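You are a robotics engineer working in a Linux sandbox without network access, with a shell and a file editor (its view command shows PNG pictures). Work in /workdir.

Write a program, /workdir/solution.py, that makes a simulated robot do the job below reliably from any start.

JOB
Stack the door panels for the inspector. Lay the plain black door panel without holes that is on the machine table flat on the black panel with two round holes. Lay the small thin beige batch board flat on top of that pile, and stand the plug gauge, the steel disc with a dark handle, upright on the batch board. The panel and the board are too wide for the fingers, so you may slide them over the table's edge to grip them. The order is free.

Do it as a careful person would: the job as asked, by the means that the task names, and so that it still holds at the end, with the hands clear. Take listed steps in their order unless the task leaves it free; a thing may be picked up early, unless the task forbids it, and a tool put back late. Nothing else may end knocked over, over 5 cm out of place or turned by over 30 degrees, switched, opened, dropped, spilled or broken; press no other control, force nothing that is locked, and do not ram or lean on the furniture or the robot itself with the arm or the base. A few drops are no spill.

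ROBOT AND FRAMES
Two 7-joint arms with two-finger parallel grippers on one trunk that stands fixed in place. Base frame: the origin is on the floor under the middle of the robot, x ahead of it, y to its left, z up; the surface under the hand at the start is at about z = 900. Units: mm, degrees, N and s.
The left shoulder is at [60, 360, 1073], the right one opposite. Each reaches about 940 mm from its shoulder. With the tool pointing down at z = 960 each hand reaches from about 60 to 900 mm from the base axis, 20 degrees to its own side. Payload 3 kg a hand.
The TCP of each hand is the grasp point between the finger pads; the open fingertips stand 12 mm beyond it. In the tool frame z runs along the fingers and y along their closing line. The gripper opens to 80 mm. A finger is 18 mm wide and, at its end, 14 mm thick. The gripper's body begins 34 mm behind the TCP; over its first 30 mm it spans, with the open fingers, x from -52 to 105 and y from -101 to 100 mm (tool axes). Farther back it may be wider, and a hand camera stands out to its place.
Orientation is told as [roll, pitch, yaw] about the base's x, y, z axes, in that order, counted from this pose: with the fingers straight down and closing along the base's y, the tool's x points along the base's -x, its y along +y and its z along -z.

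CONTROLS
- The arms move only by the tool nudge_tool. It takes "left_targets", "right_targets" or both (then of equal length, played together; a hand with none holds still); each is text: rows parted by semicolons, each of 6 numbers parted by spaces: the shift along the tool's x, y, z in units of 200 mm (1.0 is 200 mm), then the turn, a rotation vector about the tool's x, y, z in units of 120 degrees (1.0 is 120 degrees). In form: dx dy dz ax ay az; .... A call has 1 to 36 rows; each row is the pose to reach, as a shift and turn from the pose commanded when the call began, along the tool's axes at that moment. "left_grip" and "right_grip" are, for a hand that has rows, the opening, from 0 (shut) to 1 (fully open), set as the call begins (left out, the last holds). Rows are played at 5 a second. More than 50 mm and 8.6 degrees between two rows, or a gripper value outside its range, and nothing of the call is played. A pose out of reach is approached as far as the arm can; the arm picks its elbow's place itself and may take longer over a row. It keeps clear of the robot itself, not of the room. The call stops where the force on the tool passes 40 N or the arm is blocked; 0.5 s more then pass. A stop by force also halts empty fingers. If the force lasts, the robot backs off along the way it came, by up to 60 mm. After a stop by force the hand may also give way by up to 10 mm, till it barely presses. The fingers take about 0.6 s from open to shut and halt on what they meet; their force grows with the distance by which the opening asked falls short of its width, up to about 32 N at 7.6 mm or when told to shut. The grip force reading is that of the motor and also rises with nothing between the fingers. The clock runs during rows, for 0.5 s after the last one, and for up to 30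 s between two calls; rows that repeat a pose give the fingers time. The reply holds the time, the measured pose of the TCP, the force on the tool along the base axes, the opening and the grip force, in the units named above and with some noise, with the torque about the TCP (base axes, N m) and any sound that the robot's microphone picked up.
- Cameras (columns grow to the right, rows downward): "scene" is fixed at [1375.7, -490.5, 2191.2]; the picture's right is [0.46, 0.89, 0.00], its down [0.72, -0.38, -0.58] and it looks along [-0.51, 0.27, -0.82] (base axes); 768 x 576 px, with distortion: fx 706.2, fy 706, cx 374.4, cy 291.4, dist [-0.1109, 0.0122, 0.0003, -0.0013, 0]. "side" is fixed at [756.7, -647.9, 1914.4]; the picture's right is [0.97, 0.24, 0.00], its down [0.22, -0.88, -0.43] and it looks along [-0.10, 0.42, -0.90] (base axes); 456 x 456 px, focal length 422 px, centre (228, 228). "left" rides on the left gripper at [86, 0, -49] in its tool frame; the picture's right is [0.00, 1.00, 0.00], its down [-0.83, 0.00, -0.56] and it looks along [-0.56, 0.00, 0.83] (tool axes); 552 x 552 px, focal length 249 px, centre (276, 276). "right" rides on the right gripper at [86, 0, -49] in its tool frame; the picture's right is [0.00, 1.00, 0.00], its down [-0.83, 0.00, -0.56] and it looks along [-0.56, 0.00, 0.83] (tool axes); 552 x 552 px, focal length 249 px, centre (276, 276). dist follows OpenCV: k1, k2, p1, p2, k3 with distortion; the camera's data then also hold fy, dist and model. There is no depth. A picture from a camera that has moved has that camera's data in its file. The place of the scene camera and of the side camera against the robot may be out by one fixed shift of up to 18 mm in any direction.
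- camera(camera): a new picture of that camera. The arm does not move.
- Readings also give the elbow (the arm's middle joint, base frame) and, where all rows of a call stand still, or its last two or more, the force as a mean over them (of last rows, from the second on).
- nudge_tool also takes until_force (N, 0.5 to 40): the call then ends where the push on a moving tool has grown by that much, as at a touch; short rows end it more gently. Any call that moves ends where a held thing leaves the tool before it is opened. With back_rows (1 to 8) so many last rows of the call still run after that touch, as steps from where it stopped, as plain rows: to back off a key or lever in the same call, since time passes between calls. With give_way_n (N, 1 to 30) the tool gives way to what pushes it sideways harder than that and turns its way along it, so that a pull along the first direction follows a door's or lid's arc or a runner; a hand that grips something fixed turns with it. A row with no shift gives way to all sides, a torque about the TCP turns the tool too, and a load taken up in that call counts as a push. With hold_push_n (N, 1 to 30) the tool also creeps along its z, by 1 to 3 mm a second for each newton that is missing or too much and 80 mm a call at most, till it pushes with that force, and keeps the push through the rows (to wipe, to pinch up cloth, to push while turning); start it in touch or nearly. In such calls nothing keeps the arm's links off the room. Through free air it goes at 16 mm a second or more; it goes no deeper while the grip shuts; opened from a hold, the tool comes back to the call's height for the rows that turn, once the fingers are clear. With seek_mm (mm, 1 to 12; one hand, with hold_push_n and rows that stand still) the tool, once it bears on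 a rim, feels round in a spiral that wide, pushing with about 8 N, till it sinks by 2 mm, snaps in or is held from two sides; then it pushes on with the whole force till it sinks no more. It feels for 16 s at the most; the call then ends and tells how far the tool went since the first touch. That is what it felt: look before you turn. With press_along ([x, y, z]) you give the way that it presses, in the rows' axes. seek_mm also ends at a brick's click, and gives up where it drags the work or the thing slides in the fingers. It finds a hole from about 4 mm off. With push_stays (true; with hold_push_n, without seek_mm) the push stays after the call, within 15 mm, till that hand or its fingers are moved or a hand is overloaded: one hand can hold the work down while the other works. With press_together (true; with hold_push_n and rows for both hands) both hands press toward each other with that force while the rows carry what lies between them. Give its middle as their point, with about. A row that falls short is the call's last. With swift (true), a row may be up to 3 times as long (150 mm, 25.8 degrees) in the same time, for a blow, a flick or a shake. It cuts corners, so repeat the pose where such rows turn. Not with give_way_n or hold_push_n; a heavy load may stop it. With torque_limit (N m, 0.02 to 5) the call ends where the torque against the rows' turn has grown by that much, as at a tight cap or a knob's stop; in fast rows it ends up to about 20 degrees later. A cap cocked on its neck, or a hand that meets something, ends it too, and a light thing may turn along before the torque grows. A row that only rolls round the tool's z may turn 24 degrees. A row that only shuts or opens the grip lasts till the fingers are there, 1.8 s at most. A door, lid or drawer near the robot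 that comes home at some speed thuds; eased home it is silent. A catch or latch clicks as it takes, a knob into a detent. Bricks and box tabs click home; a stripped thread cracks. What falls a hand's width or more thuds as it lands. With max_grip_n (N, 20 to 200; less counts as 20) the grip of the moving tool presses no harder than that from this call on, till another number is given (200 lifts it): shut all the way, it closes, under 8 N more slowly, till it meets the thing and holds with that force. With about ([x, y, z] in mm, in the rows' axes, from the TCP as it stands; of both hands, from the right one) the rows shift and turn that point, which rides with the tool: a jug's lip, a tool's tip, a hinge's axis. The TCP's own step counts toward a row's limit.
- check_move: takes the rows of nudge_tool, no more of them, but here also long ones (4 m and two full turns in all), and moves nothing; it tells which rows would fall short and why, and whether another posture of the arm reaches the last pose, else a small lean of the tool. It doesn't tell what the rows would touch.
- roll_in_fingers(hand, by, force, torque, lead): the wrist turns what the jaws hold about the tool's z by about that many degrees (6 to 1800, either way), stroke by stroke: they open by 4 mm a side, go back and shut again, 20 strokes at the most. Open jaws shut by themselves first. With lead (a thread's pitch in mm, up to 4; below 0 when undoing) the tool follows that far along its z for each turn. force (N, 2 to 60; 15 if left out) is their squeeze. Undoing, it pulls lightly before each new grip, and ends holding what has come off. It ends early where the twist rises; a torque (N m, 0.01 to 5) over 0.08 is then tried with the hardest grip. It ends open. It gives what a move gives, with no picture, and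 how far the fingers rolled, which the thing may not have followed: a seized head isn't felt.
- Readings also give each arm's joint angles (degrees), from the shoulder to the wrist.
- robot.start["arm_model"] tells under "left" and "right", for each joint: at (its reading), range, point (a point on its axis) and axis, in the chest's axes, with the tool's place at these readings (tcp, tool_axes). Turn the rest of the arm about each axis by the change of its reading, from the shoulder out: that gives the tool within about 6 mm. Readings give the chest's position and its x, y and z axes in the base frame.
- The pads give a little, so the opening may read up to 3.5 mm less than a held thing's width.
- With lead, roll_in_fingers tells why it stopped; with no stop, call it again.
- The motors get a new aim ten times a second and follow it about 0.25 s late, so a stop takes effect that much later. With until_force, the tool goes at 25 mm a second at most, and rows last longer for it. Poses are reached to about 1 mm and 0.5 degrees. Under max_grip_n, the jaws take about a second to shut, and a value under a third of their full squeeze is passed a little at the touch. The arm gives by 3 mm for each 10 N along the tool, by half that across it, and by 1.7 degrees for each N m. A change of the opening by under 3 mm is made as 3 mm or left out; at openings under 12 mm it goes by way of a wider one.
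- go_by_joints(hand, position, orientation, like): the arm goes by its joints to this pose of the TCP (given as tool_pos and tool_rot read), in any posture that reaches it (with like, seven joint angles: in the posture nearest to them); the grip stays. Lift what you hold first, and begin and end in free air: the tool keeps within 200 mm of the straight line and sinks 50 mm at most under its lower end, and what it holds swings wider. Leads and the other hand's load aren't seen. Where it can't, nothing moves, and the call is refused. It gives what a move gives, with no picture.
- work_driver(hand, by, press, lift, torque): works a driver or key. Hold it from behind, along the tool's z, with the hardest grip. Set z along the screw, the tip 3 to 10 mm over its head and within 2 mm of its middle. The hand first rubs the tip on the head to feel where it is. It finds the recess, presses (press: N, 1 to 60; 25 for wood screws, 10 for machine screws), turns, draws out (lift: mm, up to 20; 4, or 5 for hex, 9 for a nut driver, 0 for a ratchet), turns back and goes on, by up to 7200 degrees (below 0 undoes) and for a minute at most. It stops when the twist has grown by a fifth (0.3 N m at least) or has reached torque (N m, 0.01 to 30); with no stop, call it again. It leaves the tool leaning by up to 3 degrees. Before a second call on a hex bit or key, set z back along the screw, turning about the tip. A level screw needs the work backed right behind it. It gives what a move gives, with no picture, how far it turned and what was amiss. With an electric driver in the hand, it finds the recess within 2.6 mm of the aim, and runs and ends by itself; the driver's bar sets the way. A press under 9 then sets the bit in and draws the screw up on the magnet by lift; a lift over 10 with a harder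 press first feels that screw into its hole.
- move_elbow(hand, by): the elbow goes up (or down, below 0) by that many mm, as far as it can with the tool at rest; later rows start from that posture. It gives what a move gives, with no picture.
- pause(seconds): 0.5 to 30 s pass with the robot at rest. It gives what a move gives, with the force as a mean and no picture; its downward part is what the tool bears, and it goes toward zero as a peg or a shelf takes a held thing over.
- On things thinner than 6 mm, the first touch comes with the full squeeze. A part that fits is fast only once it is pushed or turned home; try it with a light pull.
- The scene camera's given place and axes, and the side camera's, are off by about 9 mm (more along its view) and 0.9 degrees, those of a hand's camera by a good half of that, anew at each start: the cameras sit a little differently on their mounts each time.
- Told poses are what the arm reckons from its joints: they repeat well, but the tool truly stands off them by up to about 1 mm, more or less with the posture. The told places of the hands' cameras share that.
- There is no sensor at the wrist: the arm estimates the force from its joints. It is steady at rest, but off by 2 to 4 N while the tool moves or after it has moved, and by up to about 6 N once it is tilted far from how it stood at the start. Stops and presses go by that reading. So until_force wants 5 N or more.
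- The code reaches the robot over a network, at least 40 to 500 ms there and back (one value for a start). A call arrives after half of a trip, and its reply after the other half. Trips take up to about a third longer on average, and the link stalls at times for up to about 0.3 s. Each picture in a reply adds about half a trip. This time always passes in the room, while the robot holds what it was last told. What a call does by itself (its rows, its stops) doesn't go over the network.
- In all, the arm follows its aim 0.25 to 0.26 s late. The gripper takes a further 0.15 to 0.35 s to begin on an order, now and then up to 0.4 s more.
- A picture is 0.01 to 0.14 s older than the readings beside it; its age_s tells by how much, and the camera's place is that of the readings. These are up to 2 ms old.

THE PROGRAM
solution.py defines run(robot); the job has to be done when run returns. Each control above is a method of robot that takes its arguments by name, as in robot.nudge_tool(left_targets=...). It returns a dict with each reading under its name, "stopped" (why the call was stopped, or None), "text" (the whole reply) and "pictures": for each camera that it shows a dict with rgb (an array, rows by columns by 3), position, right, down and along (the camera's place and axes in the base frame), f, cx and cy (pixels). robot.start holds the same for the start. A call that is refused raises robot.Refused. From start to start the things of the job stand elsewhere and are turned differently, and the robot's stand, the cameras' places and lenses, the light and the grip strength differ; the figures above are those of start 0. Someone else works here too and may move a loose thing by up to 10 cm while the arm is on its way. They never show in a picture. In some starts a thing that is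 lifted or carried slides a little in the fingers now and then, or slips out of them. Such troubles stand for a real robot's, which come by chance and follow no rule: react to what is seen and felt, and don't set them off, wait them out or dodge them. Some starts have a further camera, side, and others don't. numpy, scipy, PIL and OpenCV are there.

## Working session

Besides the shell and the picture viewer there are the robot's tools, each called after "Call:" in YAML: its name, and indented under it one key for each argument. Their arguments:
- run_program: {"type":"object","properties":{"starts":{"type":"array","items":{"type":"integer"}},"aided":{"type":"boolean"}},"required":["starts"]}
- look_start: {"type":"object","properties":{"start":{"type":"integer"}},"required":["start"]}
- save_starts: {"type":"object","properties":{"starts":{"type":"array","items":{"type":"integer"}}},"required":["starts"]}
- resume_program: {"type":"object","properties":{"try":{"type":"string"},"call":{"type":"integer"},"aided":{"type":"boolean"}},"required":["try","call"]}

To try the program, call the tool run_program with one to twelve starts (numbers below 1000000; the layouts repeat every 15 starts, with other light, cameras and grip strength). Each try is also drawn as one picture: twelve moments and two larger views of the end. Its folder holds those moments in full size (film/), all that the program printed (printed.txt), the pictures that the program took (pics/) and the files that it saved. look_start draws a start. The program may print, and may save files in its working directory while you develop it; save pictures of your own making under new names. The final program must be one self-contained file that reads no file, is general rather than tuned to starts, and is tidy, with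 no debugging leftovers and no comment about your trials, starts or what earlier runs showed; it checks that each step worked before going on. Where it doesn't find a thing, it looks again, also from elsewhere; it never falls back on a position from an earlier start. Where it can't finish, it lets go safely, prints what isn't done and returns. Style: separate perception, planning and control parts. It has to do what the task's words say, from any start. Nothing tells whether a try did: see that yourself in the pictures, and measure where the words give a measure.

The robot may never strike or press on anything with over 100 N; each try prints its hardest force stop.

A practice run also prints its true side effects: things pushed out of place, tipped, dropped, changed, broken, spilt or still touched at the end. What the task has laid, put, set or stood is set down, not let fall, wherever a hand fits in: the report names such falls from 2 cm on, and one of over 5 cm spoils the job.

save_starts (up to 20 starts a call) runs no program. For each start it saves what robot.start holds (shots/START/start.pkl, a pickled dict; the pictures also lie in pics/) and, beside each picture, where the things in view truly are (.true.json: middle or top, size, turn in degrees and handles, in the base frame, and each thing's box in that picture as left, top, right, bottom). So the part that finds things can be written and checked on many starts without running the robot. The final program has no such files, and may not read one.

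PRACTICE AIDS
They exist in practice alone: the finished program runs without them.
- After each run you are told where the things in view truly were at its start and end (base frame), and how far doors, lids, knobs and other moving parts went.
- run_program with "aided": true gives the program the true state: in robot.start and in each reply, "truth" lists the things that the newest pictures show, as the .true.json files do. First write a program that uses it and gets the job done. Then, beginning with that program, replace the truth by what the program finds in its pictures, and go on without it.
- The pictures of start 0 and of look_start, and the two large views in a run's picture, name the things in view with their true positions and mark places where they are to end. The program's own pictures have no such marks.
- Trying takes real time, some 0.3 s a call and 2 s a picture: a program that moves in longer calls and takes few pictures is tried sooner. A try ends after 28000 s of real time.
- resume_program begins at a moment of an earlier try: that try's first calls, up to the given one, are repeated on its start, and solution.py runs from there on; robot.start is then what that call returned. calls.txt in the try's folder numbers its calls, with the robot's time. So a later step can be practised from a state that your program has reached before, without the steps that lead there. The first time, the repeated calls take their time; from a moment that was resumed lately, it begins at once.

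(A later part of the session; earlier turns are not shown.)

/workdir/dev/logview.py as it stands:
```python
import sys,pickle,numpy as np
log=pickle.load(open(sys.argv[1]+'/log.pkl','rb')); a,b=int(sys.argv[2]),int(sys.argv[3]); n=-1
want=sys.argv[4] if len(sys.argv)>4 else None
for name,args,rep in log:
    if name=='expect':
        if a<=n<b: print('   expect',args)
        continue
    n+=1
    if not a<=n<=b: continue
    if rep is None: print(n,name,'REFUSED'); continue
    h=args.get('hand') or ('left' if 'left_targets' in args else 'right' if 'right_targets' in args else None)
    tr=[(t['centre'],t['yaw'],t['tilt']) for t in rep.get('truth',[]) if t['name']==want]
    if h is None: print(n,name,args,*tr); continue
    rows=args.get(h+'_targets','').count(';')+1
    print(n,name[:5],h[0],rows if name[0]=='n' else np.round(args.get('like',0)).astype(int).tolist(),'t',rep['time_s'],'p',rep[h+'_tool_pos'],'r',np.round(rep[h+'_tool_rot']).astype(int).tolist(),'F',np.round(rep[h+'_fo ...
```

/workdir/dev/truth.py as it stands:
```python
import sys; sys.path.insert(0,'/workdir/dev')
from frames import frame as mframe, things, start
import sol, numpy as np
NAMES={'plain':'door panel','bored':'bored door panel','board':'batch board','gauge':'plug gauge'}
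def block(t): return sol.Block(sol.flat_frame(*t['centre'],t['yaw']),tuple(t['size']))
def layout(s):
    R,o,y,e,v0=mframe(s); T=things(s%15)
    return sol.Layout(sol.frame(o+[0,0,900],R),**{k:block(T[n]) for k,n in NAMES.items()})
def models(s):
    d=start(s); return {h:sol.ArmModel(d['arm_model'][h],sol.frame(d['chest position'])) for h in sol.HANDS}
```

View /workdir/runs/036_start510/film.png

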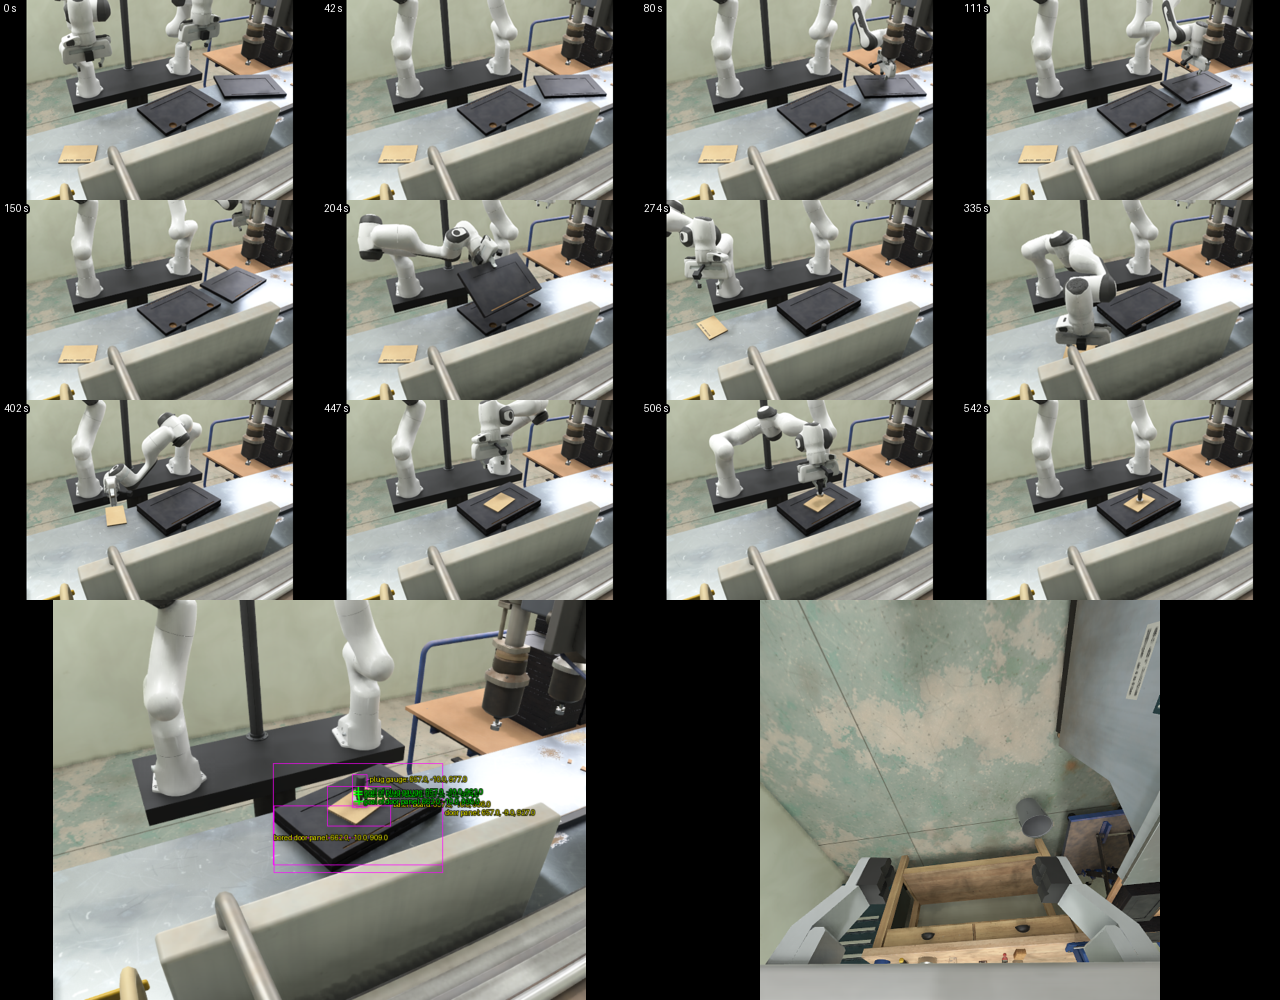

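```bash
cd /workdir && export OMP_NUM_THREADS=1 OPENBLAS_NUM_THREADS=1; python3 dev/logview.py runs/036_start510 119 138 "batch board" | cut -c1-220; cat dev/slips.py; ls runs/036_start510/pics | tr '\n' ' '; echo; cat runs/036_start512/notes.txt | grep -v "^held\|^lifted\|^landed\|^lowered\|^eased" | cut -c1-200
```

```text
119 nudge r 17 t 281.0 p [242.3, -257.9, 880.0] r [72, -56, 80] F [1, 0, 2] w 79.7 ([579.0, -523.0, 903.0], -163.0, 0) 
120 go_by r [-68, 51, 53, 151, 8, 86, -96] t 282.6 p [215.3, -233.9, 885.2] r [100, -42, 51] F [2, 2, 1] w 79.7 ([579.0, -523.0, 903.0], -163.0, 0) 
121 nudge r 4 t 284.3 p [209.1, -218.0, 885.2] r [112, -22, 37] F [1, 0, 1] w 79.7 ([579.0, -523.0, 903.0], -163.0, 0) 
122 go_by r [-43, 47, 22, 152, 43, 92, -84] t 286.0 p [228.3, -211.1, 864.4] r [115, 6, 24] F [1, 2, 2] w 79.7 ([579.0, -523.0, 903.0], -163.0, 0) 
123 go_by r [-28, 45, 3, 153, 65, 96, -76] t 287.7 p [273.1, -236.1, 817.2] r [107, 29, 5] F [1, 3, 1] w 79.7 ([579.0, -523.0, 903.0], -163.0, 0) 
124 go_by r [-11, 43, -19, 154, 90, 100, -69] t 289.6 p [338.1, -316.3, 772.4] r [86, 36, -29] F [1, 2, 0] w 79.7 ([579.0, -523.0, 903.0], -163.0, 0) 
125 go_by r [5, 42, -41, 155, 113, 106, -67] t 291.3 p [410.1, -444.5, 786.2] r [78, 20, -57] F [0, 2, 0] w 79.7 ([579.0, -523.0, 903.0], -163.0, 0) 
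126 go_by r [21, 38, -62, 155, 133, 112, -65] t 292.8 p [480.5, -554.6, 903.5] r [90, 0, -72] F [0, 3, -1] w 79.7 ([579.0, -523.0, 903.0], -163.0, 0) 
127 camera {'camera': 'scene'} ([579.0, -523.0, 903.0], -163.0, 0)
128 camera {'camera': 'right'} ([579.0, -523.0, 903.0], -163.0, 0)
   expect board
129 nudge r 10 t 297.0 p [524.5, -540.1, 903.1] r [90, 0, -72] F [0, 2, -1] w 79.7 ([579.0, -523.0, 903.0], -163.0, 0) 
130 nudge r 7 t 299.8 p [524.1, -540.0, 903.5] r [90, 0, -72] F [0, 1, -1] w 5.9 ([579.0, -523.0, 903.0], -163.0, 0) 
131 nudge r 29 t 306.5 p [600.0, -525.3, 1046.0] r [40, 0, -72] F [0, 1, -2] w 5.9 ([635.0, -515.0, 1002.0], -163.0, 50) 
   expect board
132 nudge r 7 t 308.8 p [670.2, -392.2, 1071.7] r [41, 0, -50] F [0, 1, 0] w 5.9 ([700.0, -368.0, 1028.0], -140.0, 49) 
133 go_by r [73, 39, -90, 117, 85, 72, -10] t 310.4 p [686.1, -333.8, 1076.9] r [40, 0, -41] F [0, 1, 0] w 0.0 ([813.0, -358.0, 903.0], -117.0, 180) stopped (right hand): the
   expect board
134 nudge r 3 t 312.4 p [686.2, -334.8, 1077.2] r [40, 0, -41] F [0, 1, 0] w 80.0 ([813.0, -358.0, 903.0], -117.0, 180) 
135 camera {'camera': 'scene'} ([813.0, -358.0, 903.0], -117.0, 180)
136 nudge r 15 t 317.4 p [674.9, -367.6, 1080.0] r [0, 17, -120] F [0, 0, 0] w 80.0 ([813.0, -358.0, 903.0], -117.0, 180) 
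137 camera {'camera': 'scene'} ([813.0, -358.0, 903.0], -117.0, 180)
138 camera {'camera': 'right'} ([813.0, -358.0, 903.0], -117.0, 180)
"""Lists carries of the given runs: where things slipped and where they landed (machine frame)."""
import sys,pickle,glob,numpy as np; sys.path.insert(0,'/workdir/dev')
import truth as T; from sol import *
from data import number,NAMES
for r in sys.argv[1:]:
    log=pickle.load(open(r+'/log.pkl','rb')); M=inverse(T.layout(number(r)).machine); held=None; rows=[]; n=-1; prev=None
    L=[e for e in log]
    for i,(name,args,rep) in enumerate(L):
        if name=='expect':
            if rep is None: held=args; t0=prev['time_s']
            else: held=None
            continue
        n+=1
        if rep is None: continue
        if held and 'left the tool' in str(rep.get('stopped')):
            h=args.get('hand') or ('left' if 'left_targets' in args else 'right')
            def tr(rep): 
                c=[t for t in rep['truth'] if t['name']==T.NAMES[held]]
                return c and (np.round(apply(M,c[0]['centre'])).astype(int).tolist(),c[0]['tilt'])
            later=[e[2] for e in L[i+1:i+5] if e[0]!='expect' and e[2]][-1]
            print(r[5:],n,held,name[:5],'dt %.1f'%(rep['time_s']-t0),'before',tr(prev),'tcp moved',np.round(M[:3,:3]@(np.subtract(rep[h+'_tool_pos'],prev[h+'_tool_pos']))).astype(int).tolist(),'tcp z %.0f'%(rep[h+'_tool_pos'][2]-900),'landed',tr(later))
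        prev={**(prev or {}),**rep}
000_left.json 000_left.png 000_right.json 000_right.png 000_scene.json 000_scene.png 000_side.json 000_side.png 018_scene.json 018_scene.png 032_scene.json 032_scene.png 033_left.json 033_left.png 053_scene.json 053_scene.png 054_left.json 054_left.png 059_scene.json 059_scene.png 060_left.json 060_left.png 078_scene.json 078_scene.png 079_left.json 079_left.png 099_scene.json 099_scene.png 100_right.json 100_right.png 113_scene.json 113_scene.png 114_right.json 114_right.png 127_scene.json 127_scene.png 128_right.json 128_right.png 133_scene.json 133_scene.png 134_right.json 134_right.png 145_scene.json 145_scene.png 146_right.json 146_right.png 156_scene.json 156_scene.png 157_right.json 157_right.png 165_scene.json 165_scene.png 167_scene.json 167_scene.png 168_right.json 168_right.png 174_scene.json 174_scene.png 175_right.json 175_right.png 187_scene.json 187_scene.png 188_right.json 188_right.png 205_scene.json 205_scene.png 206_left.json 206_left.png 212_scene.json 212_scene.png 213_left.json 213_left.png 225_scene.json 225_scene.png 226_left.json 226_left.png 246_scene.json 246_scene.png 247_right.json 247_right.png 255_scene.json 255_scene.png 256_right.json 256_right.png 264_scene.json 264_scene.png 265_right.json 265_right.png 275_scene.json 275_scene.png 
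   machine [ 98. 633.  42.] 2441 None
   [0] see RL: bored* [560, 375, 909, 133] err -2,-2,0 0.4 | plain+ [265, 657, 909, 57] err -1,-1,0 0.1 | board+ [884, 115, 903, 89] err -3,-3,0 0.4 | gauge+ [771, 687, 938, 0] err -3,0,0 0.0
STEP prepare  0.0
strength [20.7, 20.3]
STEP look_for ('plain',) 50.8
   [30] see L: plain* [266, 657, 909, 57] err 0,-1,0 0.1
STEP look_for ('board',) 62.9
   [36] see L: board* [888, 115, 903, 89] err 1,-3,0 0.4 | gauge* [619, 62, 938, 0] err -155,-625,0 0.0 !
STEP fetch_flat ('plain',) 71.8
   [41] see L: gauge* [618, 62, 938, 0] err -156,-625,0 0.0 !
  stroke left leans 6 steps; cost 159 cl 25 from thing [-46. -20.  30.]
  slid -0.6 [3.6 0.3 5.5] 79.2 [8.9, -1.6, 18.2]
STEP look_for ('plain',) 122.7
   [49] see L: plain* [169, 675, 908, 48] err 1,-1,-1 -0.5 | gauge* [618, 62, 938, 0] err -156,-625,0 0.0 !
STEP fetch_flat ('plain',) 125.1
   [57] see L: gauge* [618, 62, 938, 0] err -156,-625,0 0.0 !
  stroke left pinches 9 steps; cost 119 cl 11 from thing [-50.  88.  19.]
   [64] stopped in row 3 (left hand): force at 40 N 
  slid 1.6 [0.6 0.3 0.3] 49.4 [2.6, 0.6, 0.5]
STEP look_for ('plain',) 192.2
   [72] see L: plain* [27, 715, 908, 91] err 1,1,-1 0.2 | gauge* [618, 62, 938, 0] err -156,-625,0 0.0 !
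STEP fetch_flat ('plain',) 194.3
  transfer left {'roll': -90, 'tilt': 30} 43 36 32.0
   [78] see L: gauge* [618, 62, 938, 0] err -156,-625,0 0.0 !
   [94] see L: held plain [561.0, 376.0, 1028.0] tilt 39 | gauge* [618, 62, 938, 0] err -156,-625,0 0.0 !
STEP look_for ('plain',) 274.8
   [106] see L: plain* [561, 373, 927, 143] err 1,-2,0 -0.6 | gauge- [618, 62, 938, 0] err -156,-625,0 0.0
STEP look_for ('gauge',) 277.6
   [110] see L: gauge+ [775, 686, 938, 0] err 1,-1,0 0.0
STEP look_for ('gauge',) 283.2
   [116] see L: gauge* [777, 684, 938, 0] err 3,-3,0 0.0
STEP square ('plain',) 291.0
  stroke left pinches 2 steps; cost 71 cl 44 from thing [  0. -88.  19.]
  slid 1.1 [-0.1  0.4 -0.7] 50.2 [0.9, 0.0, -2.4]
STEP look_for ('plain',) 321.7
   [137] see L: plain* [565, 373, 927, 136] err 2,-2,0 -0.1
STEP fetch_flat ('board',) 328.1
  stroke left leans 10 steps; cost 95 cl 26 from thing [49.  5. 28.]
  slid 1.5 [ 1.7 -0.6  5.4] 79.6 [3.6, -0.2, 8.1]
STEP look_for ('board',) 376.5
   [154] see L: board* [697, 50, 905, 112] err 1,-3,2 0.1
STEP fetch_flat ('board',) 378.8
  stroke left presses 14 steps; cost 28 cl 36 from thing [ 0. -0. 15.]
  slid -0.6 [ 0.9 -0.4  5.5] 65.7 [-0.5, 0.1, 9.1]
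STEP look_for ('board',) 412.1
   [169] see L: board* [697, 52, 903, 108] err 1,-2,0 -0.0
STEP fetch_flat ('board',) 414.1
  stroke left presses 13 steps; cost 28 cl 28 from thing [ 0.  0. 15.]
  slid 0.7 [ 0.9 -0.9  5.5] 65.9 [1.9, 0.1, 9.9]
STEP look_for ('board',) 448.6
   [185] see L: board* [698, 52, 903, 104] err 1,-3,0 0.4
STEP fetch_flat ('board',) 450.8
  stroke left presses 12 steps; cost 34 cl 44 from thing [  0. -20.  15.]
  slid 1.0 [0.9 0.6 5.4] 65.7 [2.5, 1.1, 8.6]
STEP look_for ('board',) 483.2
   [199] see L: board* [698, 51, 903, 100] err 1,-4,0 -0.3
STEP fetch_flat ('board',) 485.6
  stroke left presses 11 steps; cost 28 cl 36 from thing [ 0.  0. 15.]
  slid 1.0 [-0.  -0.8  5.5] 65.9 [2.2, -1.0, 6.7]
STEP look_for ('board',) 516.6
   [213] see L: board* [699, 52, 904, 94] err 1,-3,1 -2.4 !
STEP fetch_flat ('board',) 518.7
  stroke left presses 10 steps; cost 28 cl 35 from thing [-0. -0. 15.]
  slid -0.2 [ 0.4 -0.7  5.6] 65.9 [3.8, -1.2, 6.4]
STEP look_for ('board',) 548.7
   [228] see L: board* [699, 52, 904, 93] err 1,-4,1 0.4
STEP fetch_flat ('board',) 551.9
  stroke left presses 10 steps; cost 28 cl 36 from thing [-0. -0. 15.]
  slid 0.1 [ 0.5 -0.9  5.6] 65.9 [1.2, -0.2, 9.0]
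STEP look_for ('board',) 582.8
   [242] see L: board* [699, 53, 904, 91] err 1,-3,1 -0.2
STEP fetch_flat ('board',) 585.6
  stroke left presses 10 steps; cost 31 cl 33 from thing [-0. 20. 15.]
  slid -0.1 [ 0.5 -2.4  5.4] 65.5 [1.0, -3.7, 7.4]
STEP look_for ('board',) 617.2
   [257] see L: board* [685, 66, 904, 77] err 1,-3,1 -0.8
STEP fetch_flat ('board',) 620.8
  stroke left presses 7 steps; cost 21 cl 41 from thing [-15.  -0.  15.]
  slid -0.0 [ 2.1 -1.5  5.5] 65.9 [5.2, -2.9, 7.0]
STEP look_for ('board',) 647.9
   [270] see L: board* [659, 89, 904, 61] err 1,-2,1 0.0
STEP fetch_flat ('board',) 652.0
  transfer left {'roll': 90, 'tilt': 50} 45 38 0.0
   [285] see L: held board [552.0, 384.0, 1034.0] tilt 50
STEP look_for ('board',) 705.3
   [298] see L: board* [564, 371, 937, 136] err 2,-3,1 0.0
STEP fetch_gauge  710.7
  transfer left {'pitch': 48, 'roll': 0, 'short': 0.0, 'below_top': 22.0} 24 40 13.3291015625
   [321] see L: held gauge [564.0, 373.0, 1013.0] tilt 0
stood [-0.1 -0.1 -0.8] 20.8 [-0.3, -2.2, 0.7]
STEP look_for ('gauge',) 757.9
   [330] see L: gauge* [565, 370, 978, 0] err 2,-2,1 0.0
STEP retire  764.9
Done: the pile is stacked and the hands are clear.
```

```bash
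cd /workdir && sed -n 1700,2082p solution.py
```

```text
# Planning: sliding, gripping and laying flat things
# ======================================================================================

HOVER = 24.0                # fingers begin and end a slide this far over the thing


@dataclass(frozen=True)
class FlatKind:
    """How a panel or a board is handled."""
    size: tuple
    field: tuple            # length, width and depth of its sunken field
    grip_yaw: float         # the fingers point this far off its long axis
    depth: float            # the gripped edge lies this far behind the TCP
    push: float             # the palm pushes it this far, to be sure of that depth
    release_tilt: float     # the least tilt at which the shut hand clears what it is laid on
    shortfalls: tuple       # by how much its far edge may be landed short of its place, the best first
    turn_cost: float        # of each degree by which it is laid askew
    press_places: tuple     # where it may be pressed, from its middle

    def top_at(self, point):
        """The height over its middle of what a fingertip meets at this point; None near an edge or a step."""
        place = np.abs(point[:2])
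        beyond_field = (place - np.array(self.field[:2]) / 2).max()
        if (np.array(self.size[:2]) / 2 - place).min() < 14 or (self.field[2] and abs(beyond_field) < 13):
            return None
        return self.size[2] / 2 - self.field[2] * (beyond_field < 0)


FLAT_KINDS = {
    "plain": FlatKind(PANEL_SIZE, PANEL_FIELD, 90, PALM, 4, 26, (17, 42), 1.0,
                      tuple(itertools.product((0, -35, 35, -70, 70, -105, 105, -155, 155), (0, -35, 35, -85, 85)))),
    "board": FlatKind(BOARD_SIZE, (0, 0, 0), 0, 12, 0, 36, (12, 40, -18), 0.2,
                      tuple(itertools.product((0, -15, 15, -35, 35), (0, -20, 20)))),
}


def placed(thing, place):
    """The thing lying flat at a place (x, y, yaw), at the same height."""
    return Block(flat_frame(place[0], place[1], thing.middle[2], place[2]), thing.size)


def rim_balls(size):
    balls = ball_grid(size, 20.0)
    return balls[(np.abs(balls[:, :2]) + balls[:, 3:] > np.array(size[:2]) / 2 - 1).any(1)]


def pinches(kind):
    """An upright hand has a panel's frame between its fingers, one of them in the sunken field."""
    x, y = (np.array(kind.size[:2]) + kind.field[:2]) / 4
    rims = [((along, y), 0) for along in (0, -50, 50, -100, 100)] + [((x, along), 90) for along in (0, -35, 35)]
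    for (place, heading), side, flip in itertools.product(rims, (1, -1), (0, 180)):
        axes = tool_axes(heading + flip, 90, 0)
        middle = np.array([*place, 0]) * side
        inner = middle - axes[:, 1] * np.sign(middle @ axes[:, 1]) * (FULL_OPENING + FINGER_THICKNESS) / 2
        yield frame(middle + (kind.top_at(inner) + FINGERTIP) * UP, axes), middle, inner, 0.0


def presses(kind):
    """Both fingertips of an upright hand press on the thing."""
    for place, heading in itertools.product(kind.press_places, range(0, 360, 30)):
        axes, middle = tool_axes(heading, 90, 0), np.array([*place, 0])
        tops = {kind.top_at(middle + side * axes[:, 1] * (PRESS.opening + FINGER_THICKNESS) / 2) for side in (1, -1)}
        if len(tops) == 1 and None not in tops:
            yield frame(middle + (tops.pop() + FINGERTIP) * UP, axes), middle, middle, np.linalg.norm(place) / 3


def leans(kind):
    """A slanting hand presses on the thing with the lowest corner of one fingertip."""
    corners = np.array([(x, y * (FULL_OPENING / 2 + FINGER_THICKNESS), FINGERTIP) for x in (-9, 9) for y in (-1, 1)])
    for heading, (pitch, roll), side in itertools.product(range(0, 360, 30), ((40, 165), (58, 155), (68, 90)), (1, -1)):
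        axes = tool_axes(heading, pitch, roll * side)
        tip = min(corners @ axes.T, key=lambda corner: corner[2]) + 1.5 * UP
        for point in np.column_stack([kind.press_places, np.zeros(len(kind.press_places))]):
            if (top := kind.top_at(point)) is not None:
                yield frame(point + top * UP - tip, axes), point, point, np.linalg.norm(point) / 10 + (90 - pitch) / 5


@dataclass(frozen=True)
class Manner:
    """A way to put the hand on a flat thing in order to slide it."""
    touches: object         # gives tool poses in the thing's frame, where they draw it and press it, and their costs
    opening: float
    turns: bool             # whether it can turn the thing as well
    longest_lever: float    # it bears the torque of the thing's friction at so many mm
    sink: float             # the hand is sent this far below the top that it presses on


PINCH = Manner(pinches, FULL_OPENING, True, 330, 0.0)
PRESS = Manner(presses, 66.0, True, 95, 5.5)
LEAN = Manner(leans, FULL_OPENING, False, 40, 6.0)


class Slide:
    """Plans how a flat thing is slid over the table or over its support."""

    STEP = np.array([20.0, 20.0, 5.0])
    TURN_COST = 1.5         # a degree counts as so many mm

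    def __init__(self, layout, name, support=None):
        self.layout, self.name, self.kind, self.support = layout, name, FLAT_KINDS[name], support
        self.thing = getattr(layout, name)
        under = ("table",) if support is None else ("table", "bored", support)
        self.around = Obstacles.of(layout, under + (name,), gauge_margin=26)
        self.rim = rim_balls(self.thing.size)
        self.start = place_of(self.thing.pose)

    def poses(self, places):
        return place_frames(places) @ rest_of(self.thing.pose)

    def inside(self, points):
        """How far points are inside the part of what the thing lies on where it cannot tip off."""
        if self.support is None:
            return self.layout.depth_of(points) - 21
        support = getattr(self.layout, self.support)
        return (np.array(support.size[:2]) / 2 - 25 - np.abs(apply(inverse(support.pose), points)[:, :2])).min(1)

    def gaps(self, places):
        """How far the thing keeps from other things, and its middle inside what it lies on."""
        poses = self.poses(places)
        return np.array([self.around.clearance_of(self.rim, poses) - 14, self.inside(poses[:, :3, 3])])

    def _is_free(self, places):
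        return (self.gaps(places) >= np.minimum(self.gaps(self.start[None]), 0) - 1).all(0)

    @cached_property
    def _lattice(self):
        """A lattice of places round the start, with the cost of getting to each and the place before it."""
        depth = int(self.layout.depth_of(self.thing.middle) // self.STEP[0])
        shape, first = (max(depth, 12) + 8, 57, 36), (max(depth, 0) + 1, 28, 0)
        cells = np.indices(shape).reshape(3, -1).T
        places = self.start + ((cells - first) * self.STEP) @ self.layout.machine[:3, :3].T
        free = self._is_free(places)
        numbers, links = np.arange(len(cells)).reshape(shape), []
        for move in np.array(list(itertools.product((-1, 0, 1), repeat=3))):
            ends = np.roll(numbers, -move, (0, 1, 2)).ravel()
            usable = free & free[ends] & (cells[ends, :2] == cells[:, :2] + move[:2]).all(1) & move.any()
            cost = math.hypot(*move[:2]) * self.STEP[0] + abs(move[2]) * self.STEP[2] * self.TURN_COST
            links.append((np.full(usable.sum(), cost), numbers.ravel()[usable], ends[usable]))
        costs, starts, ends = map(np.concatenate, zip(*links))
        return places, *csgraph.dijkstra(csr_matrix((costs, (starts, ends)), (len(cells),) * 2),
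                                         indices=numbers[first], return_predecessors=True)

    def _nearest_node(self, goal):
        """The node of the lattice from which a goal place is best reached, and the cost of all the way."""
        places, costs, _ = self._lattice
        distances = np.linalg.norm(places[:, :2] - goal[:2], axis=1)
        costs = np.where((distances < 1.5 * self.STEP[0]) & (np.abs(wrap(places[:, 2] - goal[2], 180)) < 2.6),
                         costs + 1.2 * distances, np.inf)
        return costs.argmin(), costs.min()

    def cost(self, goal):
        return self._nearest_node(goal)[1] if self._is_free(goal[None])[0] else np.inf

    def way(self, goal):
        """The way to a goal place in short steps, as rows of x, y and yaw; None if there is none."""
        (places, _, before), (node, cost) = self._lattice, self._nearest_node(goal)
        if cost == np.inf:
            return None
        corners = [goal]
        while node >= 0:
            corners.append(places[node])
            node = before[node]
        corners = np.array(corners[::-1])
        corners[:, 2] = np.unwrap(corners[:, 2], period=180)
        kept = [0]
        while kept[-1] < len(corners) - 1:
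            kept.append(next(later for later in range(len(corners) - 1, kept[-1], -1) if later == kept[-1] + 1
                             or self._is_free(subdivide(corners[[kept[-1], later]], self.STEP)).all()))
        return subdivide(corners[kept], self.STEP)

    def strokes(self, spaces, goal):
        """Fits that slide the thing to a place, or as far toward it as a hand can, the best first."""
        way = self.way(goal)
        return [] if way is None else self._strokes_along(spaces, way)

    def sidesteps(self, spaces, goal):
        """Fits that slide it a little in some direction, for when no hand can begin the way to the goal."""
        ends = [self.start + 90 * heading_vector(heading) for heading in range(0, 360, 45)]
        ways = [subdivide([self.start, end], self.STEP) for end in ends]
        ways = [way[:leading(self._is_free(way))] for way in ways]
        ways = sorted((way for way in ways if len(way) > 2), key=lambda way: np.linalg.norm(way[-1, :2] - goal[:2]))
        return next(filter(None, (self._strokes_along(spaces, way) for way in ways)), [])

    def _strokes_along(self, spaces, way):
        headings = unit(np.diff(way[:, :2], axis=0) + 1e-9)
        shifting = way[:1 + leading(headings @ headings[0] > 0.9)] * (1, 1, 0) + (0, 0, way[0, 2])
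        shifting = shifting[:leading(self._is_free(shifting))]
        manners = [(PINCH if self.kind.field[2] else PRESS, way)]
        # a hand that presses on the upper panel would drag the lower one along
        if self.support != "bored" and len(shifting) > 1 and np.linalg.norm(shifting[-1] - shifting[0]) > 8:
            manners.append((LEAN, shifting))
        return sorted((fit for space in spaces.values() for manner, places in manners
                       for fit in self._strokes(space, manner, places, way)), key=lambda fit: fit.cost)

    @staticmethod
    def _shares_left(places, way):
        """How much of a way is still to go at each of the places, which are taken for its first ones.

        Turning counts for much, as few hands can do it once the thing is at the edge.
        """
        lengths = np.concatenate([[0], np.cumsum(np.linalg.norm(np.diff(way[:, :2], axis=0), axis=1))])
        left = lengths[-1] - lengths[:len(places)] + 4 * np.maximum(0, np.abs(way[-1, 2] - places[:, 2]) - 2)
        return np.where(left < 4, 0.0, left / max(left[0], 1))

    def _strokes(self, space, manner, places, way, most=60):
        poses, clear = self.poses(places), space.without(self.name)
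        holds, drawn, pressed, costs = map(np.array, zip(*manner.touches(self.kind)))
        drawn, pressed = ball_middles(poses, drawn), ball_middles(poses, pressed)
        corners = ball_middles(poses, apply(inverse(self.thing.pose), self.thing.outline()))
        drags = unit(np.diff(corners, axis=0) + 1e-9) / 4
        torques = np.cross(corners[1:], drags).sum(1)[:, None] - np.cross(drawn[1:], drags.sum(1)[:, None])
        levers = np.abs(torques[..., 2]).T
        behind = np.maximum(0, (poses[0, :3, 3] - drawn[0]) @ drags[0].sum(0))
        inside = self.inside(pressed.reshape(-1, 3)).reshape(len(places), -1).T >= -6
        usable = (levers[:, 0] <= manner.longest_lever) & inside[:, 0] & (manner.turns | (behind <= 40))
        holds, levers, inside = holds[usable], levers[usable], inside[usable]
        if not len(holds):
            return []
        costs = (costs + behind / 8)[usable] + levers.mean(1) / 3
        touching = poses @ holds[:, None]
        hovering = frame(HOVER * UP) @ touching
        gaps = np.min([
            clear.room.clearance_of(np.concatenate([HAND_BALLS, WRIST_BALLS]), hovering.reshape(-1, 4, 4)),
            self.around.clearance_of(hand_balls(manner.opening), touching.reshape(-1, 4, 4))], axis=0)
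        gaps = np.minimum.accumulate(gaps.reshape(len(holds), -1), axis=1)
        free = gaps >= 7
        free[:, 1:] &= (levers <= manner.longest_lever) & (inside[:, 1:] | (manner is PINCH))
        left = self._shares_left(places, way)
        costs = costs[:, None] + (left > 0) * (250 - 200 * np.sqrt(np.maximum(0, 1 - left)))
        costs[~np.logical_and.accumulate(free, axis=1) | (np.arange(len(places)) == 0)] = np.inf
        hopes = (costs + tightness(gaps)).min(1)
        chosen = np.argsort(hopes)[:np.isfinite(hopes).sum()]
        chosen = np.concatenate([chosen[:most], chosen[most::max(1, len(chosen) // most)]])
        source, postures = starting_postures(clear, hovering[chosen, 0], 4)
        paths, clearances = clear.follow(postures, np.concatenate([hovering[:, :1], touching], axis=1)[chosen[source]])
        fits = []
        for hold, path, clearance in zip(chosen[source], paths, np.minimum(clearances[:, 1:], gaps[chosen[source]])):
            last = np.argmin(costs[hold] + tightness(clearance))
            if np.isfinite(costs[hold, last]) and clearance[last] >= 6:
                course = Course({"hover": [hovering[hold, 0]], "touch": [touching[hold, 0]],
                                 "slide": list(touching[hold, 1:last + 1]), "leave": [hovering[hold, last]]},
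                                costs[hold, last], manner.opening, manner)
                fits.append(Fit(space.hand, course, path[:last + 2], clearance[last]))
        if not fits:
            return []
        _, lifted = clear.follow(np.array([fit.postures[-1] for fit in fits]),
                                 np.array([fit.course.legs["leave"] for fit in fits]))
        return [replace(fit, clearance=min(fit.clearance, gap)) for fit, (gap,) in zip(fits, lifted) if gap >= 3]


@dataclass(frozen=True)
class EdgeGrip:
    """How a flat thing sits in fingers that came level at the middle of one of its edges.

    A bed is a flat frame under the thing's middle whose x points along the fingers.
    """
    kind: FlatKind
    roll: float
    tilt: float             # at which it is carried

    @property
    def length(self):
        return self.kind.size[0 if self.kind.grip_yaw == 0 else 1]

    @property
    def thickness(self):
        return self.kind.size[2]

    def _axes(self, bed, pitch):
        axes = tool_axes(heading_of(bed[:3, 0]), pitch, self.roll)
        return axes, axes[:, 1] * np.sign(self.roll), axes[:, 2]

    def holding(self, bed, tilt):
        """The shut hand's pose when the thing is tilted about its far lower edge."""
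        axes, above, ahead = self._axes(bed, tilt)
        return frame(apply(bed, (self.length / 2, 0, 0)) - (self.length - self.kind.depth) * ahead
                     + self.thickness / 2 * above, axes)

    def bearing(self, bed, rise, pitch, insertion):
        """The open hand's pose when the near edge rests on the lower finger, so far from its tip."""
        axes, above, ahead = self._axes(bed, pitch)
        edge = apply(bed, (self.length / 2 - math.sqrt(self.length ** 2 - rise ** 2), 0, rise))
        return frame(edge + FULL_OPENING / 2 * above + (insertion - FINGERTIP) * ahead, axes)

    def load(self, sag):
        """The held thing, both straight and sagging by so many degrees."""
        width = self.kind.size[1 if self.kind.grip_yaw == 0 else 0]
        balls = ball_grid((width, self.thickness, self.length), 45.0) + (0, 0, self.length / 2 - self.kind.depth, 0)
        sagging = moved_balls(frame(axes=turn_about((1, 0, 0), sag * np.sign(self.roll))), balls)
        return Load(np.concatenate([balls, sagging[balls[:, 2] > 0]]), 0, tool_axes(0, 58, self.roll)[2], 40.0,
                    self.length)

    def headroom(self, sag):
        """By how much the thing is lifted so that its far edge is well clear, even if it sags."""
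        sines = np.sin(np.radians([self.tilt, min(90.0, self.tilt + sag)]))
        return 40 + (self.length - self.kind.depth) * (sines[1] - sines[0])

    def pick(self, bed, sag):
        """Reaches in at an overhanging edge, tilts the thing on its far edge and lifts it."""
        bed = bed @ frame((self.kind.push, 0, 0))
        level = self.holding(bed, 0)
        tilting = [self.holding(bed, tilt) for tilt in subdivide([0, self.tilt], 7.0)[1:]]
        return Course({"ready": [backed_off(level, self.kind.depth + FINGERTIP + 22)], "reach": [level],
                       "tilt": tilting, "lift": [shifted(tilting[-1], self.headroom(sag) * UP)]})

    def lay(self, bed, sag, last_pitch=54.0):
        """Sets the far edge down, lowers the near one on the open hand's finger and draws that out."""
        low = self.kind.release_tilt
        lowering = [self.holding(bed, tilt) for tilt in subdivide([self.tilt, low], 7.0)]
        drop = math.asin((FULL_OPENING - self.thickness) / 2 / self.length)
        opened = (self.length * math.sin(math.radians(low) - drop), low, self.kind.depth + FINGERTIP - 2)
        sine, cosine = math.sin(math.radians(last_pitch)), math.cos(math.radians(last_pitch))
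        last = (3 + 14 * cosine + 14 * sine, last_pitch, 14)
        halfway = (np.array(opened) + last) / 2 + (0, (last_pitch - low) / 4, 0)
        easing = [self.bearing(bed, *state) for state in subdivide([opened, halfway, last], (15, 7, 15))[1:]]
        drawn = shifted(easing[-1], -38 * bed[:3, 0])
        return Course({"above": [shifted(lowering[0], self.headroom(sag) * UP)], "land": lowering, "ease": easing,
                       "draw": [drawn], "leave": [shifted(drawn, 45 * UP - 8 * bed[:3, 0])]},
                      outcome=bed @ flat_frame(last[2], 0, self.thickness / 2, self.kind.grip_yaw))


def bed_of(thing, heading):
    return flat_frame(*thing.middle[:2], thing.middle[2] - thing.size[2] / 2, heading)


@dataclass
class Transfer:
    """How one hand takes a thing up and puts it down; a way to carry it between the two is known."""
    grip: object
    load: Load
    pick: Fit
    way: np.ndarray
    put: Fit

    @property
    def cost(self):
        return self.pick.cost + self.put.cost + self.load.leeway / 3


# Ever more lenient searches for a way to carry. Each has its added cost, the surcharge and the number of
# the fits that it tries, the clearance that it wants, its rounds and the load's leeway.
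CARRY_TRIALS = ((0, 6, 6, 20, 4, 0), (20, 26, 16, 15, 8, 0), (40, 26, 16, 15, 8, 30), (60, 6, 6, 18, 6, 150),
                (80, 26, 16, 15, 8, 150), (110, 56, 30, 10, 20, 150), (190, 136, 60, 10, 30, 150),
                (260, 206, 60, 5, 30, 300))


def spread_out(fits, surcharge, count):
    """Up to so many of the sorted fits that cost at most the surcharge more than the best."""
    good = [fit for fit in fits if fit.cost <= fits[0].cost + surcharge]
    return good[::math.ceil(len(good) / count)]


def plan_transfer(choices, random):
    """The best transfer that has a way to carry the thing, or None.

    Each choice is a cost, a grip, the space of an arm that holds the thing so, and the fits that
    pick it and put it down.
    """
    trials = []
    for cost, grip, space, picks, puts in choices:
        for penalty, surcharge, count, wanted, rounds, leeway in CARRY_TRIALS if picks and puts else ():
            some = [spread_out(fits, surcharge, count) for fits in (picks, puts)]
            trials.append((cost + picks[0].cost + puts[0].cost + penalty, grip,
                           space.holding(replace(space.load, leeway=leeway)), *some, wanted, rounds))
    for _, grip, space, picks, puts, wanted, rounds in sorted(trials, key=lambda trial: trial[0]):
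        found = Router(space, [fit.postures[-1] for fit in picks], [fit.postures[0] for fit in puts],
                       wanted, random).find(rounds)
        if found:
            return Transfer(grip, space.load, picks[found[1]], found[0], puts[found[2]])
    return None


class TransferPlanner:
    """Plans how a thing gets onto its support."""

    def __init__(self, spaces, name, random, whim):
        """spaces gives the room of each arm, and whim a random cost for each choice."""
        self.spaces, self.name, self.random, self.whim = spaces, name, random, whim
        self.thing = getattr(self.layout, name)

    @property
    def layout(self):
        return next(iter(self.spaces.values())).layout
```

```bash
cd /workdir && export OMP_NUM_THREADS=1 OPENBLAS_NUM_THREADS=1; python3 dev/slips.py $(ls -d runs/0{24,25,27,29,30,31,32,33,34,36}_start* | while read d; do [ -f $d/log.pkl ] && echo $d; done) 2>&1 | cut -c1-200; python3 dev/frames.py; cat dev/rshow.py; cat dev/replay.py
```

```text
024_start14 243 gauge nudge dt 2.3 before ([260, -319, 80], 0) tcp moved [66, -116, 15] tcp z 111 landed ([310, -401, 38], 0)
025_start8 165 board nudge dt 3.9 before ([54, -939, 101], 50) tcp moved [62, 73, 12] tcp z 157 landed ([69, -898, 3], 0)
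025_start8 242 gauge nudge dt 5.2 before ([303, -220, 80], 0) tcp moved [-4, -112, 1] tcp z 97 landed ([306, -305, 38], 0)
027_start11 224 board nudge dt 2.0 before ([54, -1086, 102], 50) tcp moved [112, 76, 19] tcp z 165 landed ([106, -994, 3], 0)
027_start8 240 board nudge dt 19.1 before ([131, -596, 138], 80) tcp moved [3, 31, 0] tcp z 193 landed ([139, -520, 38], 1)
029_start107 257 gauge nudge dt 1.6 before ([510, -425, 71], 0) tcp moved [-65, -44, 25] tcp z 112 landed ([455, -514, 15], 96)
032_start202 147 board nudge dt 2.8 before ([58, -944, 99], 50) tcp moved [140, 186, 26] tcp z 172 landed ([147, -802, 3], 0)
032_start202 191 board nudge dt 4.3 before ([48, -833, 101], 50) tcp moved [178, 333, 34] tcp z 179 landed ([196, -523, 36], 0)
032_start203 170 board go_by dt 8.6 before ([119, -592, 155], 51) tcp moved [5, 58, -22] tcp z 179 landed ([103, -547, 38], 2)
032_start206 211 gauge nudge dt 2.2 before ([280, -218, 77], 0) tcp moved [38, -166, 22] tcp z 115 landed ([314, -343, 38], 0)
032_start211 110 plain nudge dt 2.4 before ([93, -156, 138], 50) tcp moved [-44, -23, 44] tcp z 242 landed ([-242, -177, -860], 166)
032_start212 261 board nudge dt 6.1 before ([52, -873, 95], 40) tcp moved [158, 328, 32] tcp z 163 landed ([168, -515, 36], 0)
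033_start211 257 gauge nudge dt 1.5 before ([217, -234, 80], 0) tcp moved [7, -77, 21] tcp z 117 landed ([221, -272, 38], 0)
033_start304 127 board nudge dt 2.0 before ([85, -892, 101], 50) tcp moved [40, 59, 15] tcp z 160 landed ([80, -877, 3], 0)
033_start305 159 board nudge dt 10.3 before ([160, -547, 135], 50) tcp moved [0, -1, -27] tcp z 152 landed ([171, -565, 36], 0)
034_start211 279 board nudge dt 1.5 before ([74, -848, 100], 50) tcp moved [49, 60, 24] tcp z 169 landed ([75, -827, 3], 0)
036_start510 133 board go_by dt 3.9 before ([150, -727, 128], 49) tcp moved [16, 58, 5] tcp z 177 landed ([263, -717, 3], 180)
036_start517 201 gauge go_by dt 3.0 before ([231, -335, 99], 1) tcp moved [-7, -84, 11] tcp z 127 landed ([229, -400, 71], 0)
036_start517 215 gauge nudge dt 0.5 before ([210, -408, 74], 11) tcp moved [-1, -7, 0] tcp z 128 landed ([218, -410, 71], 0)
 0 yaw   0 e 550 v0 359 | L -490     1 R -490  -719 | panel  104    97  68 | bored  112  -369 102 | board  206  -881  67 | gauge  302  -462
 1 yaw -45 e 500 v0 309 | L -712   -12 R -203  -521 | panel  130    71 161 | bored  188  -501  59 | board   54  -857  40 | gauge  210  -231
 2 yaw  45 e 500 v0 359 | L -203  -147 R -712  -656 | panel  153   -82  12 | bored  164  -490  88 | board  211  -903  44 | gauge  533  -421
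 3 yaw -45 e 450 v0 409 | L -662  -112 R -153  -621 | panel  162    27 119 | bored  141  -458  84 | board   61  -792 163 | gauge  360  -591
 4 yaw -45 e 550 v0 359 | L -762   -62 R -253  -571 | panel  130   -12 150 | bored  140  -526  75 | board  136  -810   4 | gauge  517  -440
 5 yaw   0 e 500 v0 409 | L -440   -49 R -440  -769 | panel   97   -40  79 | bored  166  -565 108 | board  111  -944   7 | gauge  404  -214
 6 yaw   0 e 400 v0 459 | L -340   -99 R -340  -819 | panel  136    55  26 | bored  201  -634   0 | board   71  -955  25 | gauge  371  -453
 7 yaw -45 e 550 v0 409 | L -762  -112 R -253  -621 | panel  117    94  59 | bored  196  -497  84 | board   82  -775  20 | gauge  215  -234
 8 yaw -45 e 550 v0 359 | L -762   -62 R -253  -571 | panel  137    73 143 | bored  116  -549  92 | board   64  -901  57 | gauge  303  -220
 9 yaw   0 e 450 v0 309 | L -390    51 R -390  -669 | panel  119   -73  65 | bored  129  -499  84 | board   72  -863  40 | gauge  370  -584
10 yaw   0 e 450 v0 609 | L -390  -249 R -390  -969 | panel  159    -5  92 | bored  155  -665 130 | board   57  -999  25 | gauge  420  -421
11 yaw   0 e 350 v0 409 | L -290   -49 R -290  -769 | panel  210    72  82 | bored  295  -585 101 | board  188  -880  23 | gauge  292  -218
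12 yaw   0 e 350 v0 509 | L -290  -149 R -290  -869 | panel  128   -63 122 | bored   93  -485  95 | board   51  -769 172 | gauge  514  -535
13 yaw   0 e 500 v0 359 | L -440     1 R -440  -719 | panel  123   -18 129 | bored  147  -454  83 | board  110  -774  55 | gauge  405  -565
14 yaw   0 e 350 v0 309 | L -290    51 R -290  -669 | panel  126    10 156 | bored  370  -586 179 | board   63  -720  67 | gauge  252  -301
"""rshow.py start,call[,cam...] : overlay after replaying up to that call"""
from replay import *
from show import overlay
from overlay import sheet
import contextlib,io
ims=[]
for a in sys.argv[1:]:
    s,call,*cams=a.split(','); r=s if '/' in s else [r for r in RUNS if number(r)==int(s)][0]
    with contextlib.redirect_stdout(io.StringIO()): S,pics,hid=replay(r,int(call))
    ims+=overlay(S,pics,hid,cams or list(pics),'%d/%s'%(number(r),call))
sheet(ims,3 if max(i.shape[1] for i in ims)<600 else 2,'/workdir/out/sheet.png')
"""Replays recorded runs through Sight and compares with the truth."""
from calib import *
import os
V=int(os.environ.get('V',0)); sol.DEBUG=int(os.environ.get('D',0))
def true_pose(t): return T.block(t).pose
def errs(S,true,M):
    L=S.layout; out={}
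    for n,t in true.items():
        b=getattr(L,n)
        if b is None: continue
        d=M[:3,:3].T@(b.middle-np.array(t['centre'])); y=0 if n=='gauge' else wrap(b.yaw-t['yaw'],180)
        out[n]=(d,y)
    return out
def held_blocks(read,S):
    out=[]
    for h in HANDS:
        if read[h+'_width']<40 and S.held:
            n=S.held; tool=rawpose(read,h)
            out.append(Block.spanning(tool,*{'plain':((-185,185),(-25,25),(-38,196)),'board':((-50,50),(-8,8),(-16,133)),'gauge':((-30,30),(-22,22),(-30,62))}[n]))
    return out
def replay(r,until=1e9,verbose=V):
    s=number(r); S=Sight(); M=T.layout(s).machine; stats=[]; times=[]; begins=0; E=list(events(r))
    for i,e in enumerate(E):
        if e[0]=='expect':
            S.expect(e[1],e[2]); continue
        _,call,pics,read,true=e
        if call==0:
            for h in HANDS: S.calibrate(h,pics[h],read[h+'_width'])
        if holding(read) and not S.held: continue
        blocks,balls=hiders(s,read); hid=(blocks+held_blocks(read,S),balls); before={n:(S.belief.parts[n][0],S.is_sure(n)) for n in S.rests if n!="machine"}
        t0=time.time(); S.study(pics,*hid); times.append(time.time()-t0)
        er=errs(S,true,M); txt=[]
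        for n,(d,y) in er.items():
            sure=S.is_sure(n); moved=n in before and before[n][1] and before[n][0]!=S.belief.parts[n][0]
            if sure: stats.append((n,np.hypot(*d[:2]),abs(y),abs(d[2])))
            bad=sure and (np.hypot(*d[:2])>6 or abs(y)>2 or abs(d[2])>3) or np.hypot(*d[:2])>45
            if verbose or bad or moved: txt.append('%s%s%s %.0f,%.0f,%.0f %.1fd'%(n[:3],'*' if sure else '','(MOVED)' if moved else '',*d,y))
        cam=[c for c in pics if c in HANDS]
        if len(cam)==1:
            p=pics[cam[0]]
            for n,t in true.items():
                d=np.array(t['centre'])-p['position']
                if n!=S.held and 150<np.linalg.norm(d)<480 and unit(d)@p['along']>.9 and not S.is_sure(n): txt.append('%s UNSURE'%n)
        if txt: print(s,'call',call,cam,'%.1fs'%times[-1],' | '.join(txt),flush=True)
        if call>=until: return S,pics,hid
    dm=M[:3,:3].T@(S.layout.machine[:3,3]-M[:3,3])
    print(s,'SUM glances %d time %.0f max %.0f machine %.0f,%.0f %.1fd'%(len(times),sum(times),max(times),dm[0],dm[1],S.layout.inward-heading_of(M[:3,0])),' '.join('%s %.1f/%.1f'%(n[:3],np.median([x[1] for x in stats if x[0]==n] or [-1]),max([x[1] for x in stats if x[0]==n] or [-1])) for n in SIZES),flush=True)
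if __name__=='__main__':
    for a in sys.argv[1:]: replay([r for r in RUNS if number(r)==int(a)][0])
```

```bash
cd /workdir && export OMP_NUM_THREADS=1 OPENBLAS_NUM_THREADS=1; cat dev/data.py dev/show.py; head -20 dev/calib.py; python3 - <<'EOF'
from PIL import Image
import glob
fs=['runs/036_start510/pics/114_right.png','runs/036_start510/pics/134_right.png']
import os
print(sorted(os.listdir('runs/036_start512/pics'))[:30])
EOF
```

```text
"""Recorded runs as sequences of glances and expectations (development only)."""
import sys,pickle,glob,os,re; sys.path.insert(0,'/workdir/dev')
import numpy as np, cv2, truth as T, sol
from sol import *
NAMES={v:k for k,v in T.NAMES.items()}
SIZES={'plain':PANEL_SIZE,'bored':PANEL_SIZE,'board':BOARD_SIZE,'gauge':GAUGE_SIZE}
def number(run): return int(re.search(r'start(\d+)',run).group(1))
def events(run,pixels=True):
    """yields ('glance',call,pictures,readings,truth) and ('expect',name,pose)"""
    log=pickle.load(open(run+'/log.pkl','rb')); n=-1; pics={}; true={}; read={}; M=T.layout(number(run)).machine
    files=[f for f in sorted(glob.glob(run+'/pics/[0-9]*.png')) if not os.path.basename(f).startswith('000')]
    for name,args,rep in log+[('end',None,None)]:
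        if pics and (name!='camera' or first==0 or args['camera'] in pics): yield 'glance',first,pics,dict(read),dict(true); pics={}
        if name=='expect': yield 'expect',args,rep; continue
        n+=1
        if rep is None: continue
        read.update(rep)
        for t in rep.get('truth',[]):
            if t['name'] in NAMES and apply(inverse(M),t['centre'])[1]<650: true[NAMES[t['name']]]=t
        for c,p in rep['pictures'].items():
            if not pics: first=n
            p=dict(p); p['file']=f'{run}/pics/000_{c}.png' if n==0 else files.pop(0); assert p['file'].endswith(c+'.png')
            if pixels: p['rgb']=cv2.imread(p['file'])[...,::-1].copy()
            pics[c]=p
def glances(run,pixels=True): return [e for e in events(run,pixels) if e[0]=='glance']
RUNS=sorted(glob.glob('/workdir/runs/'+os.environ.get('R','02[245]')+'_start*'),key=number)
"""Overlays for perception work."""
from calib import *
from overlay import sheet
from frames import start
def draw(im,m,place,k=1):
    poses=m._poses(place[None]); (w,),(sh,),(ma,),q=m._match(poses,0.); x,y,z,*_,facing=m._edges(poses,m.shape.edges); v=m.view
    for i in range(len(w)):
        if not facing[0,i] or z[0,i]<30: continue
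        p=(np.array([x[0,i],y[0,i]])*v.focus+v.centre+.5)*k-.5
        if np.abs(p).max()<5000: cv2.circle(im,tuple(np.int32(p*16)),14,(0,120,255) if not sh[i] else (0,255,0) if ma[i]>.5 else (255,0,0),-1,cv2.LINE_AA,4)
    return q[0]
def overlay(S,pics,hid,cams,label='',names=('bored','plain','board','gauge'),k=1,edges=False):
    L=S.layout; ims=[]
    for c in cams:
        if c not in pics: continue
        v=View(c,pics[c],S.belief.mount(c)); d0=np.minimum(v.box_depths(hid[0]),v.ball_depths(hid[1]))
        d=np.minimum(d0,v.box_depths([L.part(n).grown(.85*MACHINE_PARTS[n][3]) for n in HIDING_PARTS])); im=v.rgb.copy(); txt=label+' '+c
        if edges: im[v.gaps[:DIRECTIONS].min(0)==0]=(255,255,0)
        im=cv2.resize(im,None,fx=k,fy=k)
        for n in names:
            pose=L.machine if n=='machine' else getattr(L,n) and getattr(L,n).pose
            if pose is None: continue
            m=Finder(n,L,[v],[d0 if n=='machine' else d]).matchers(pose)[0]; draw(im,m,place_of(pose),k); g=m.sighting(place_of(pose)); txt+=' %s %.2f/%.1f'%(n[:3],g.quality,g.share)
        cv2.putText(im,txt,(4,14),0,.42,(0,0,0),3); cv2.putText(im,txt,(4,14),0,.42,(255,255,0),1); ims.append(im)
    return ims
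if __name__=='__main__':
    ims=[]
    for a in sys.argv[1:]:
        s,*cams=a.split(','); d=start(int(s)); S=Sight(); h=hiders(int(s),d); S.study(d['pictures'],*h); ims+=overlay(S,d['pictures'],h,cams,s)
    sheet(ims,3 if max(i.shape[1] for i in ims)<600 else 2,'/workdir/out/sheet.png')
"""Mount errors of the recorded runs, from the true places of the things."""
from data import *
import time
SH=SHAPES
ORDER=['bored','plain','board','gauge']
def tblock(n,t): return Block(flat_frame(*t['centre'],t['yaw']),SIZES[n])
def arms(s,read):
    ms=T.models(s%15); return {h:robot_balls(ms[h],read[h+'_joint angles']) for h in HANDS}
def rawpose(read,h): return frame(read[h+'_tool_pos'],Rotation.from_euler('xyz',read[h+'_tool_rot'],degrees=True).as_matrix()@TOOL_DOWN)
HIDE=["near bit","far bit","near head","far head","head carriers","carrier arms","control box","gantry"]
def hiders(s,read):
    ms=T.models(s%15); H=[hand_hiders(ms[h],read[h+'_joint angles'],rawpose(read,h),read[h+'_width']) for h in HANDS]
    return H[0][0]+H[1][0],np.concatenate([H[0][1],H[1][1]])
def depths(v,s,read,true,name):
    L=T.layout(s)
    if not hasattr(v,'base'):
        blocks,balls=hiders(s,read); v.robot=np.minimum(v.box_depths(blocks),v.ball_depths(balls))
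        v.base=np.minimum(v.robot,v.box_depths([L.part(p).grown(MACHINE_PARTS[p][3]*.85) for p in HIDE]))
    above=[tblock(n,true[n]).grown(3) for n in ORDER[ORDER.index(name)+1:] if n in true] if name in ORDER else [tblock(n,t).grown(3) for n,t in true.items()]
    return np.where(np.isfinite(v.box_depths(above)),0,v.robot if name=='machine' else v.base)
['000_left.json', '000_left.png', '000_right.json', '000_right.png', '000_scene.json', '000_scene.png', '000_side.json', '000_side.png', '021_scene.json', '021_scene.png', '038_scene.json', '038_scene.png', '039_left.json', '039_left.png', '045_scene.json', '045_scene.png', '046_left.json', '046_left.png', '051_scene.json', '051_scene.png', '052_left.json', '052_left.png', '061_scene.json', '061_scene.png', '062_left.json', '062_left.png', '071_scene.json', '071_scene.png', '072_left.json', '072_left.png']
```

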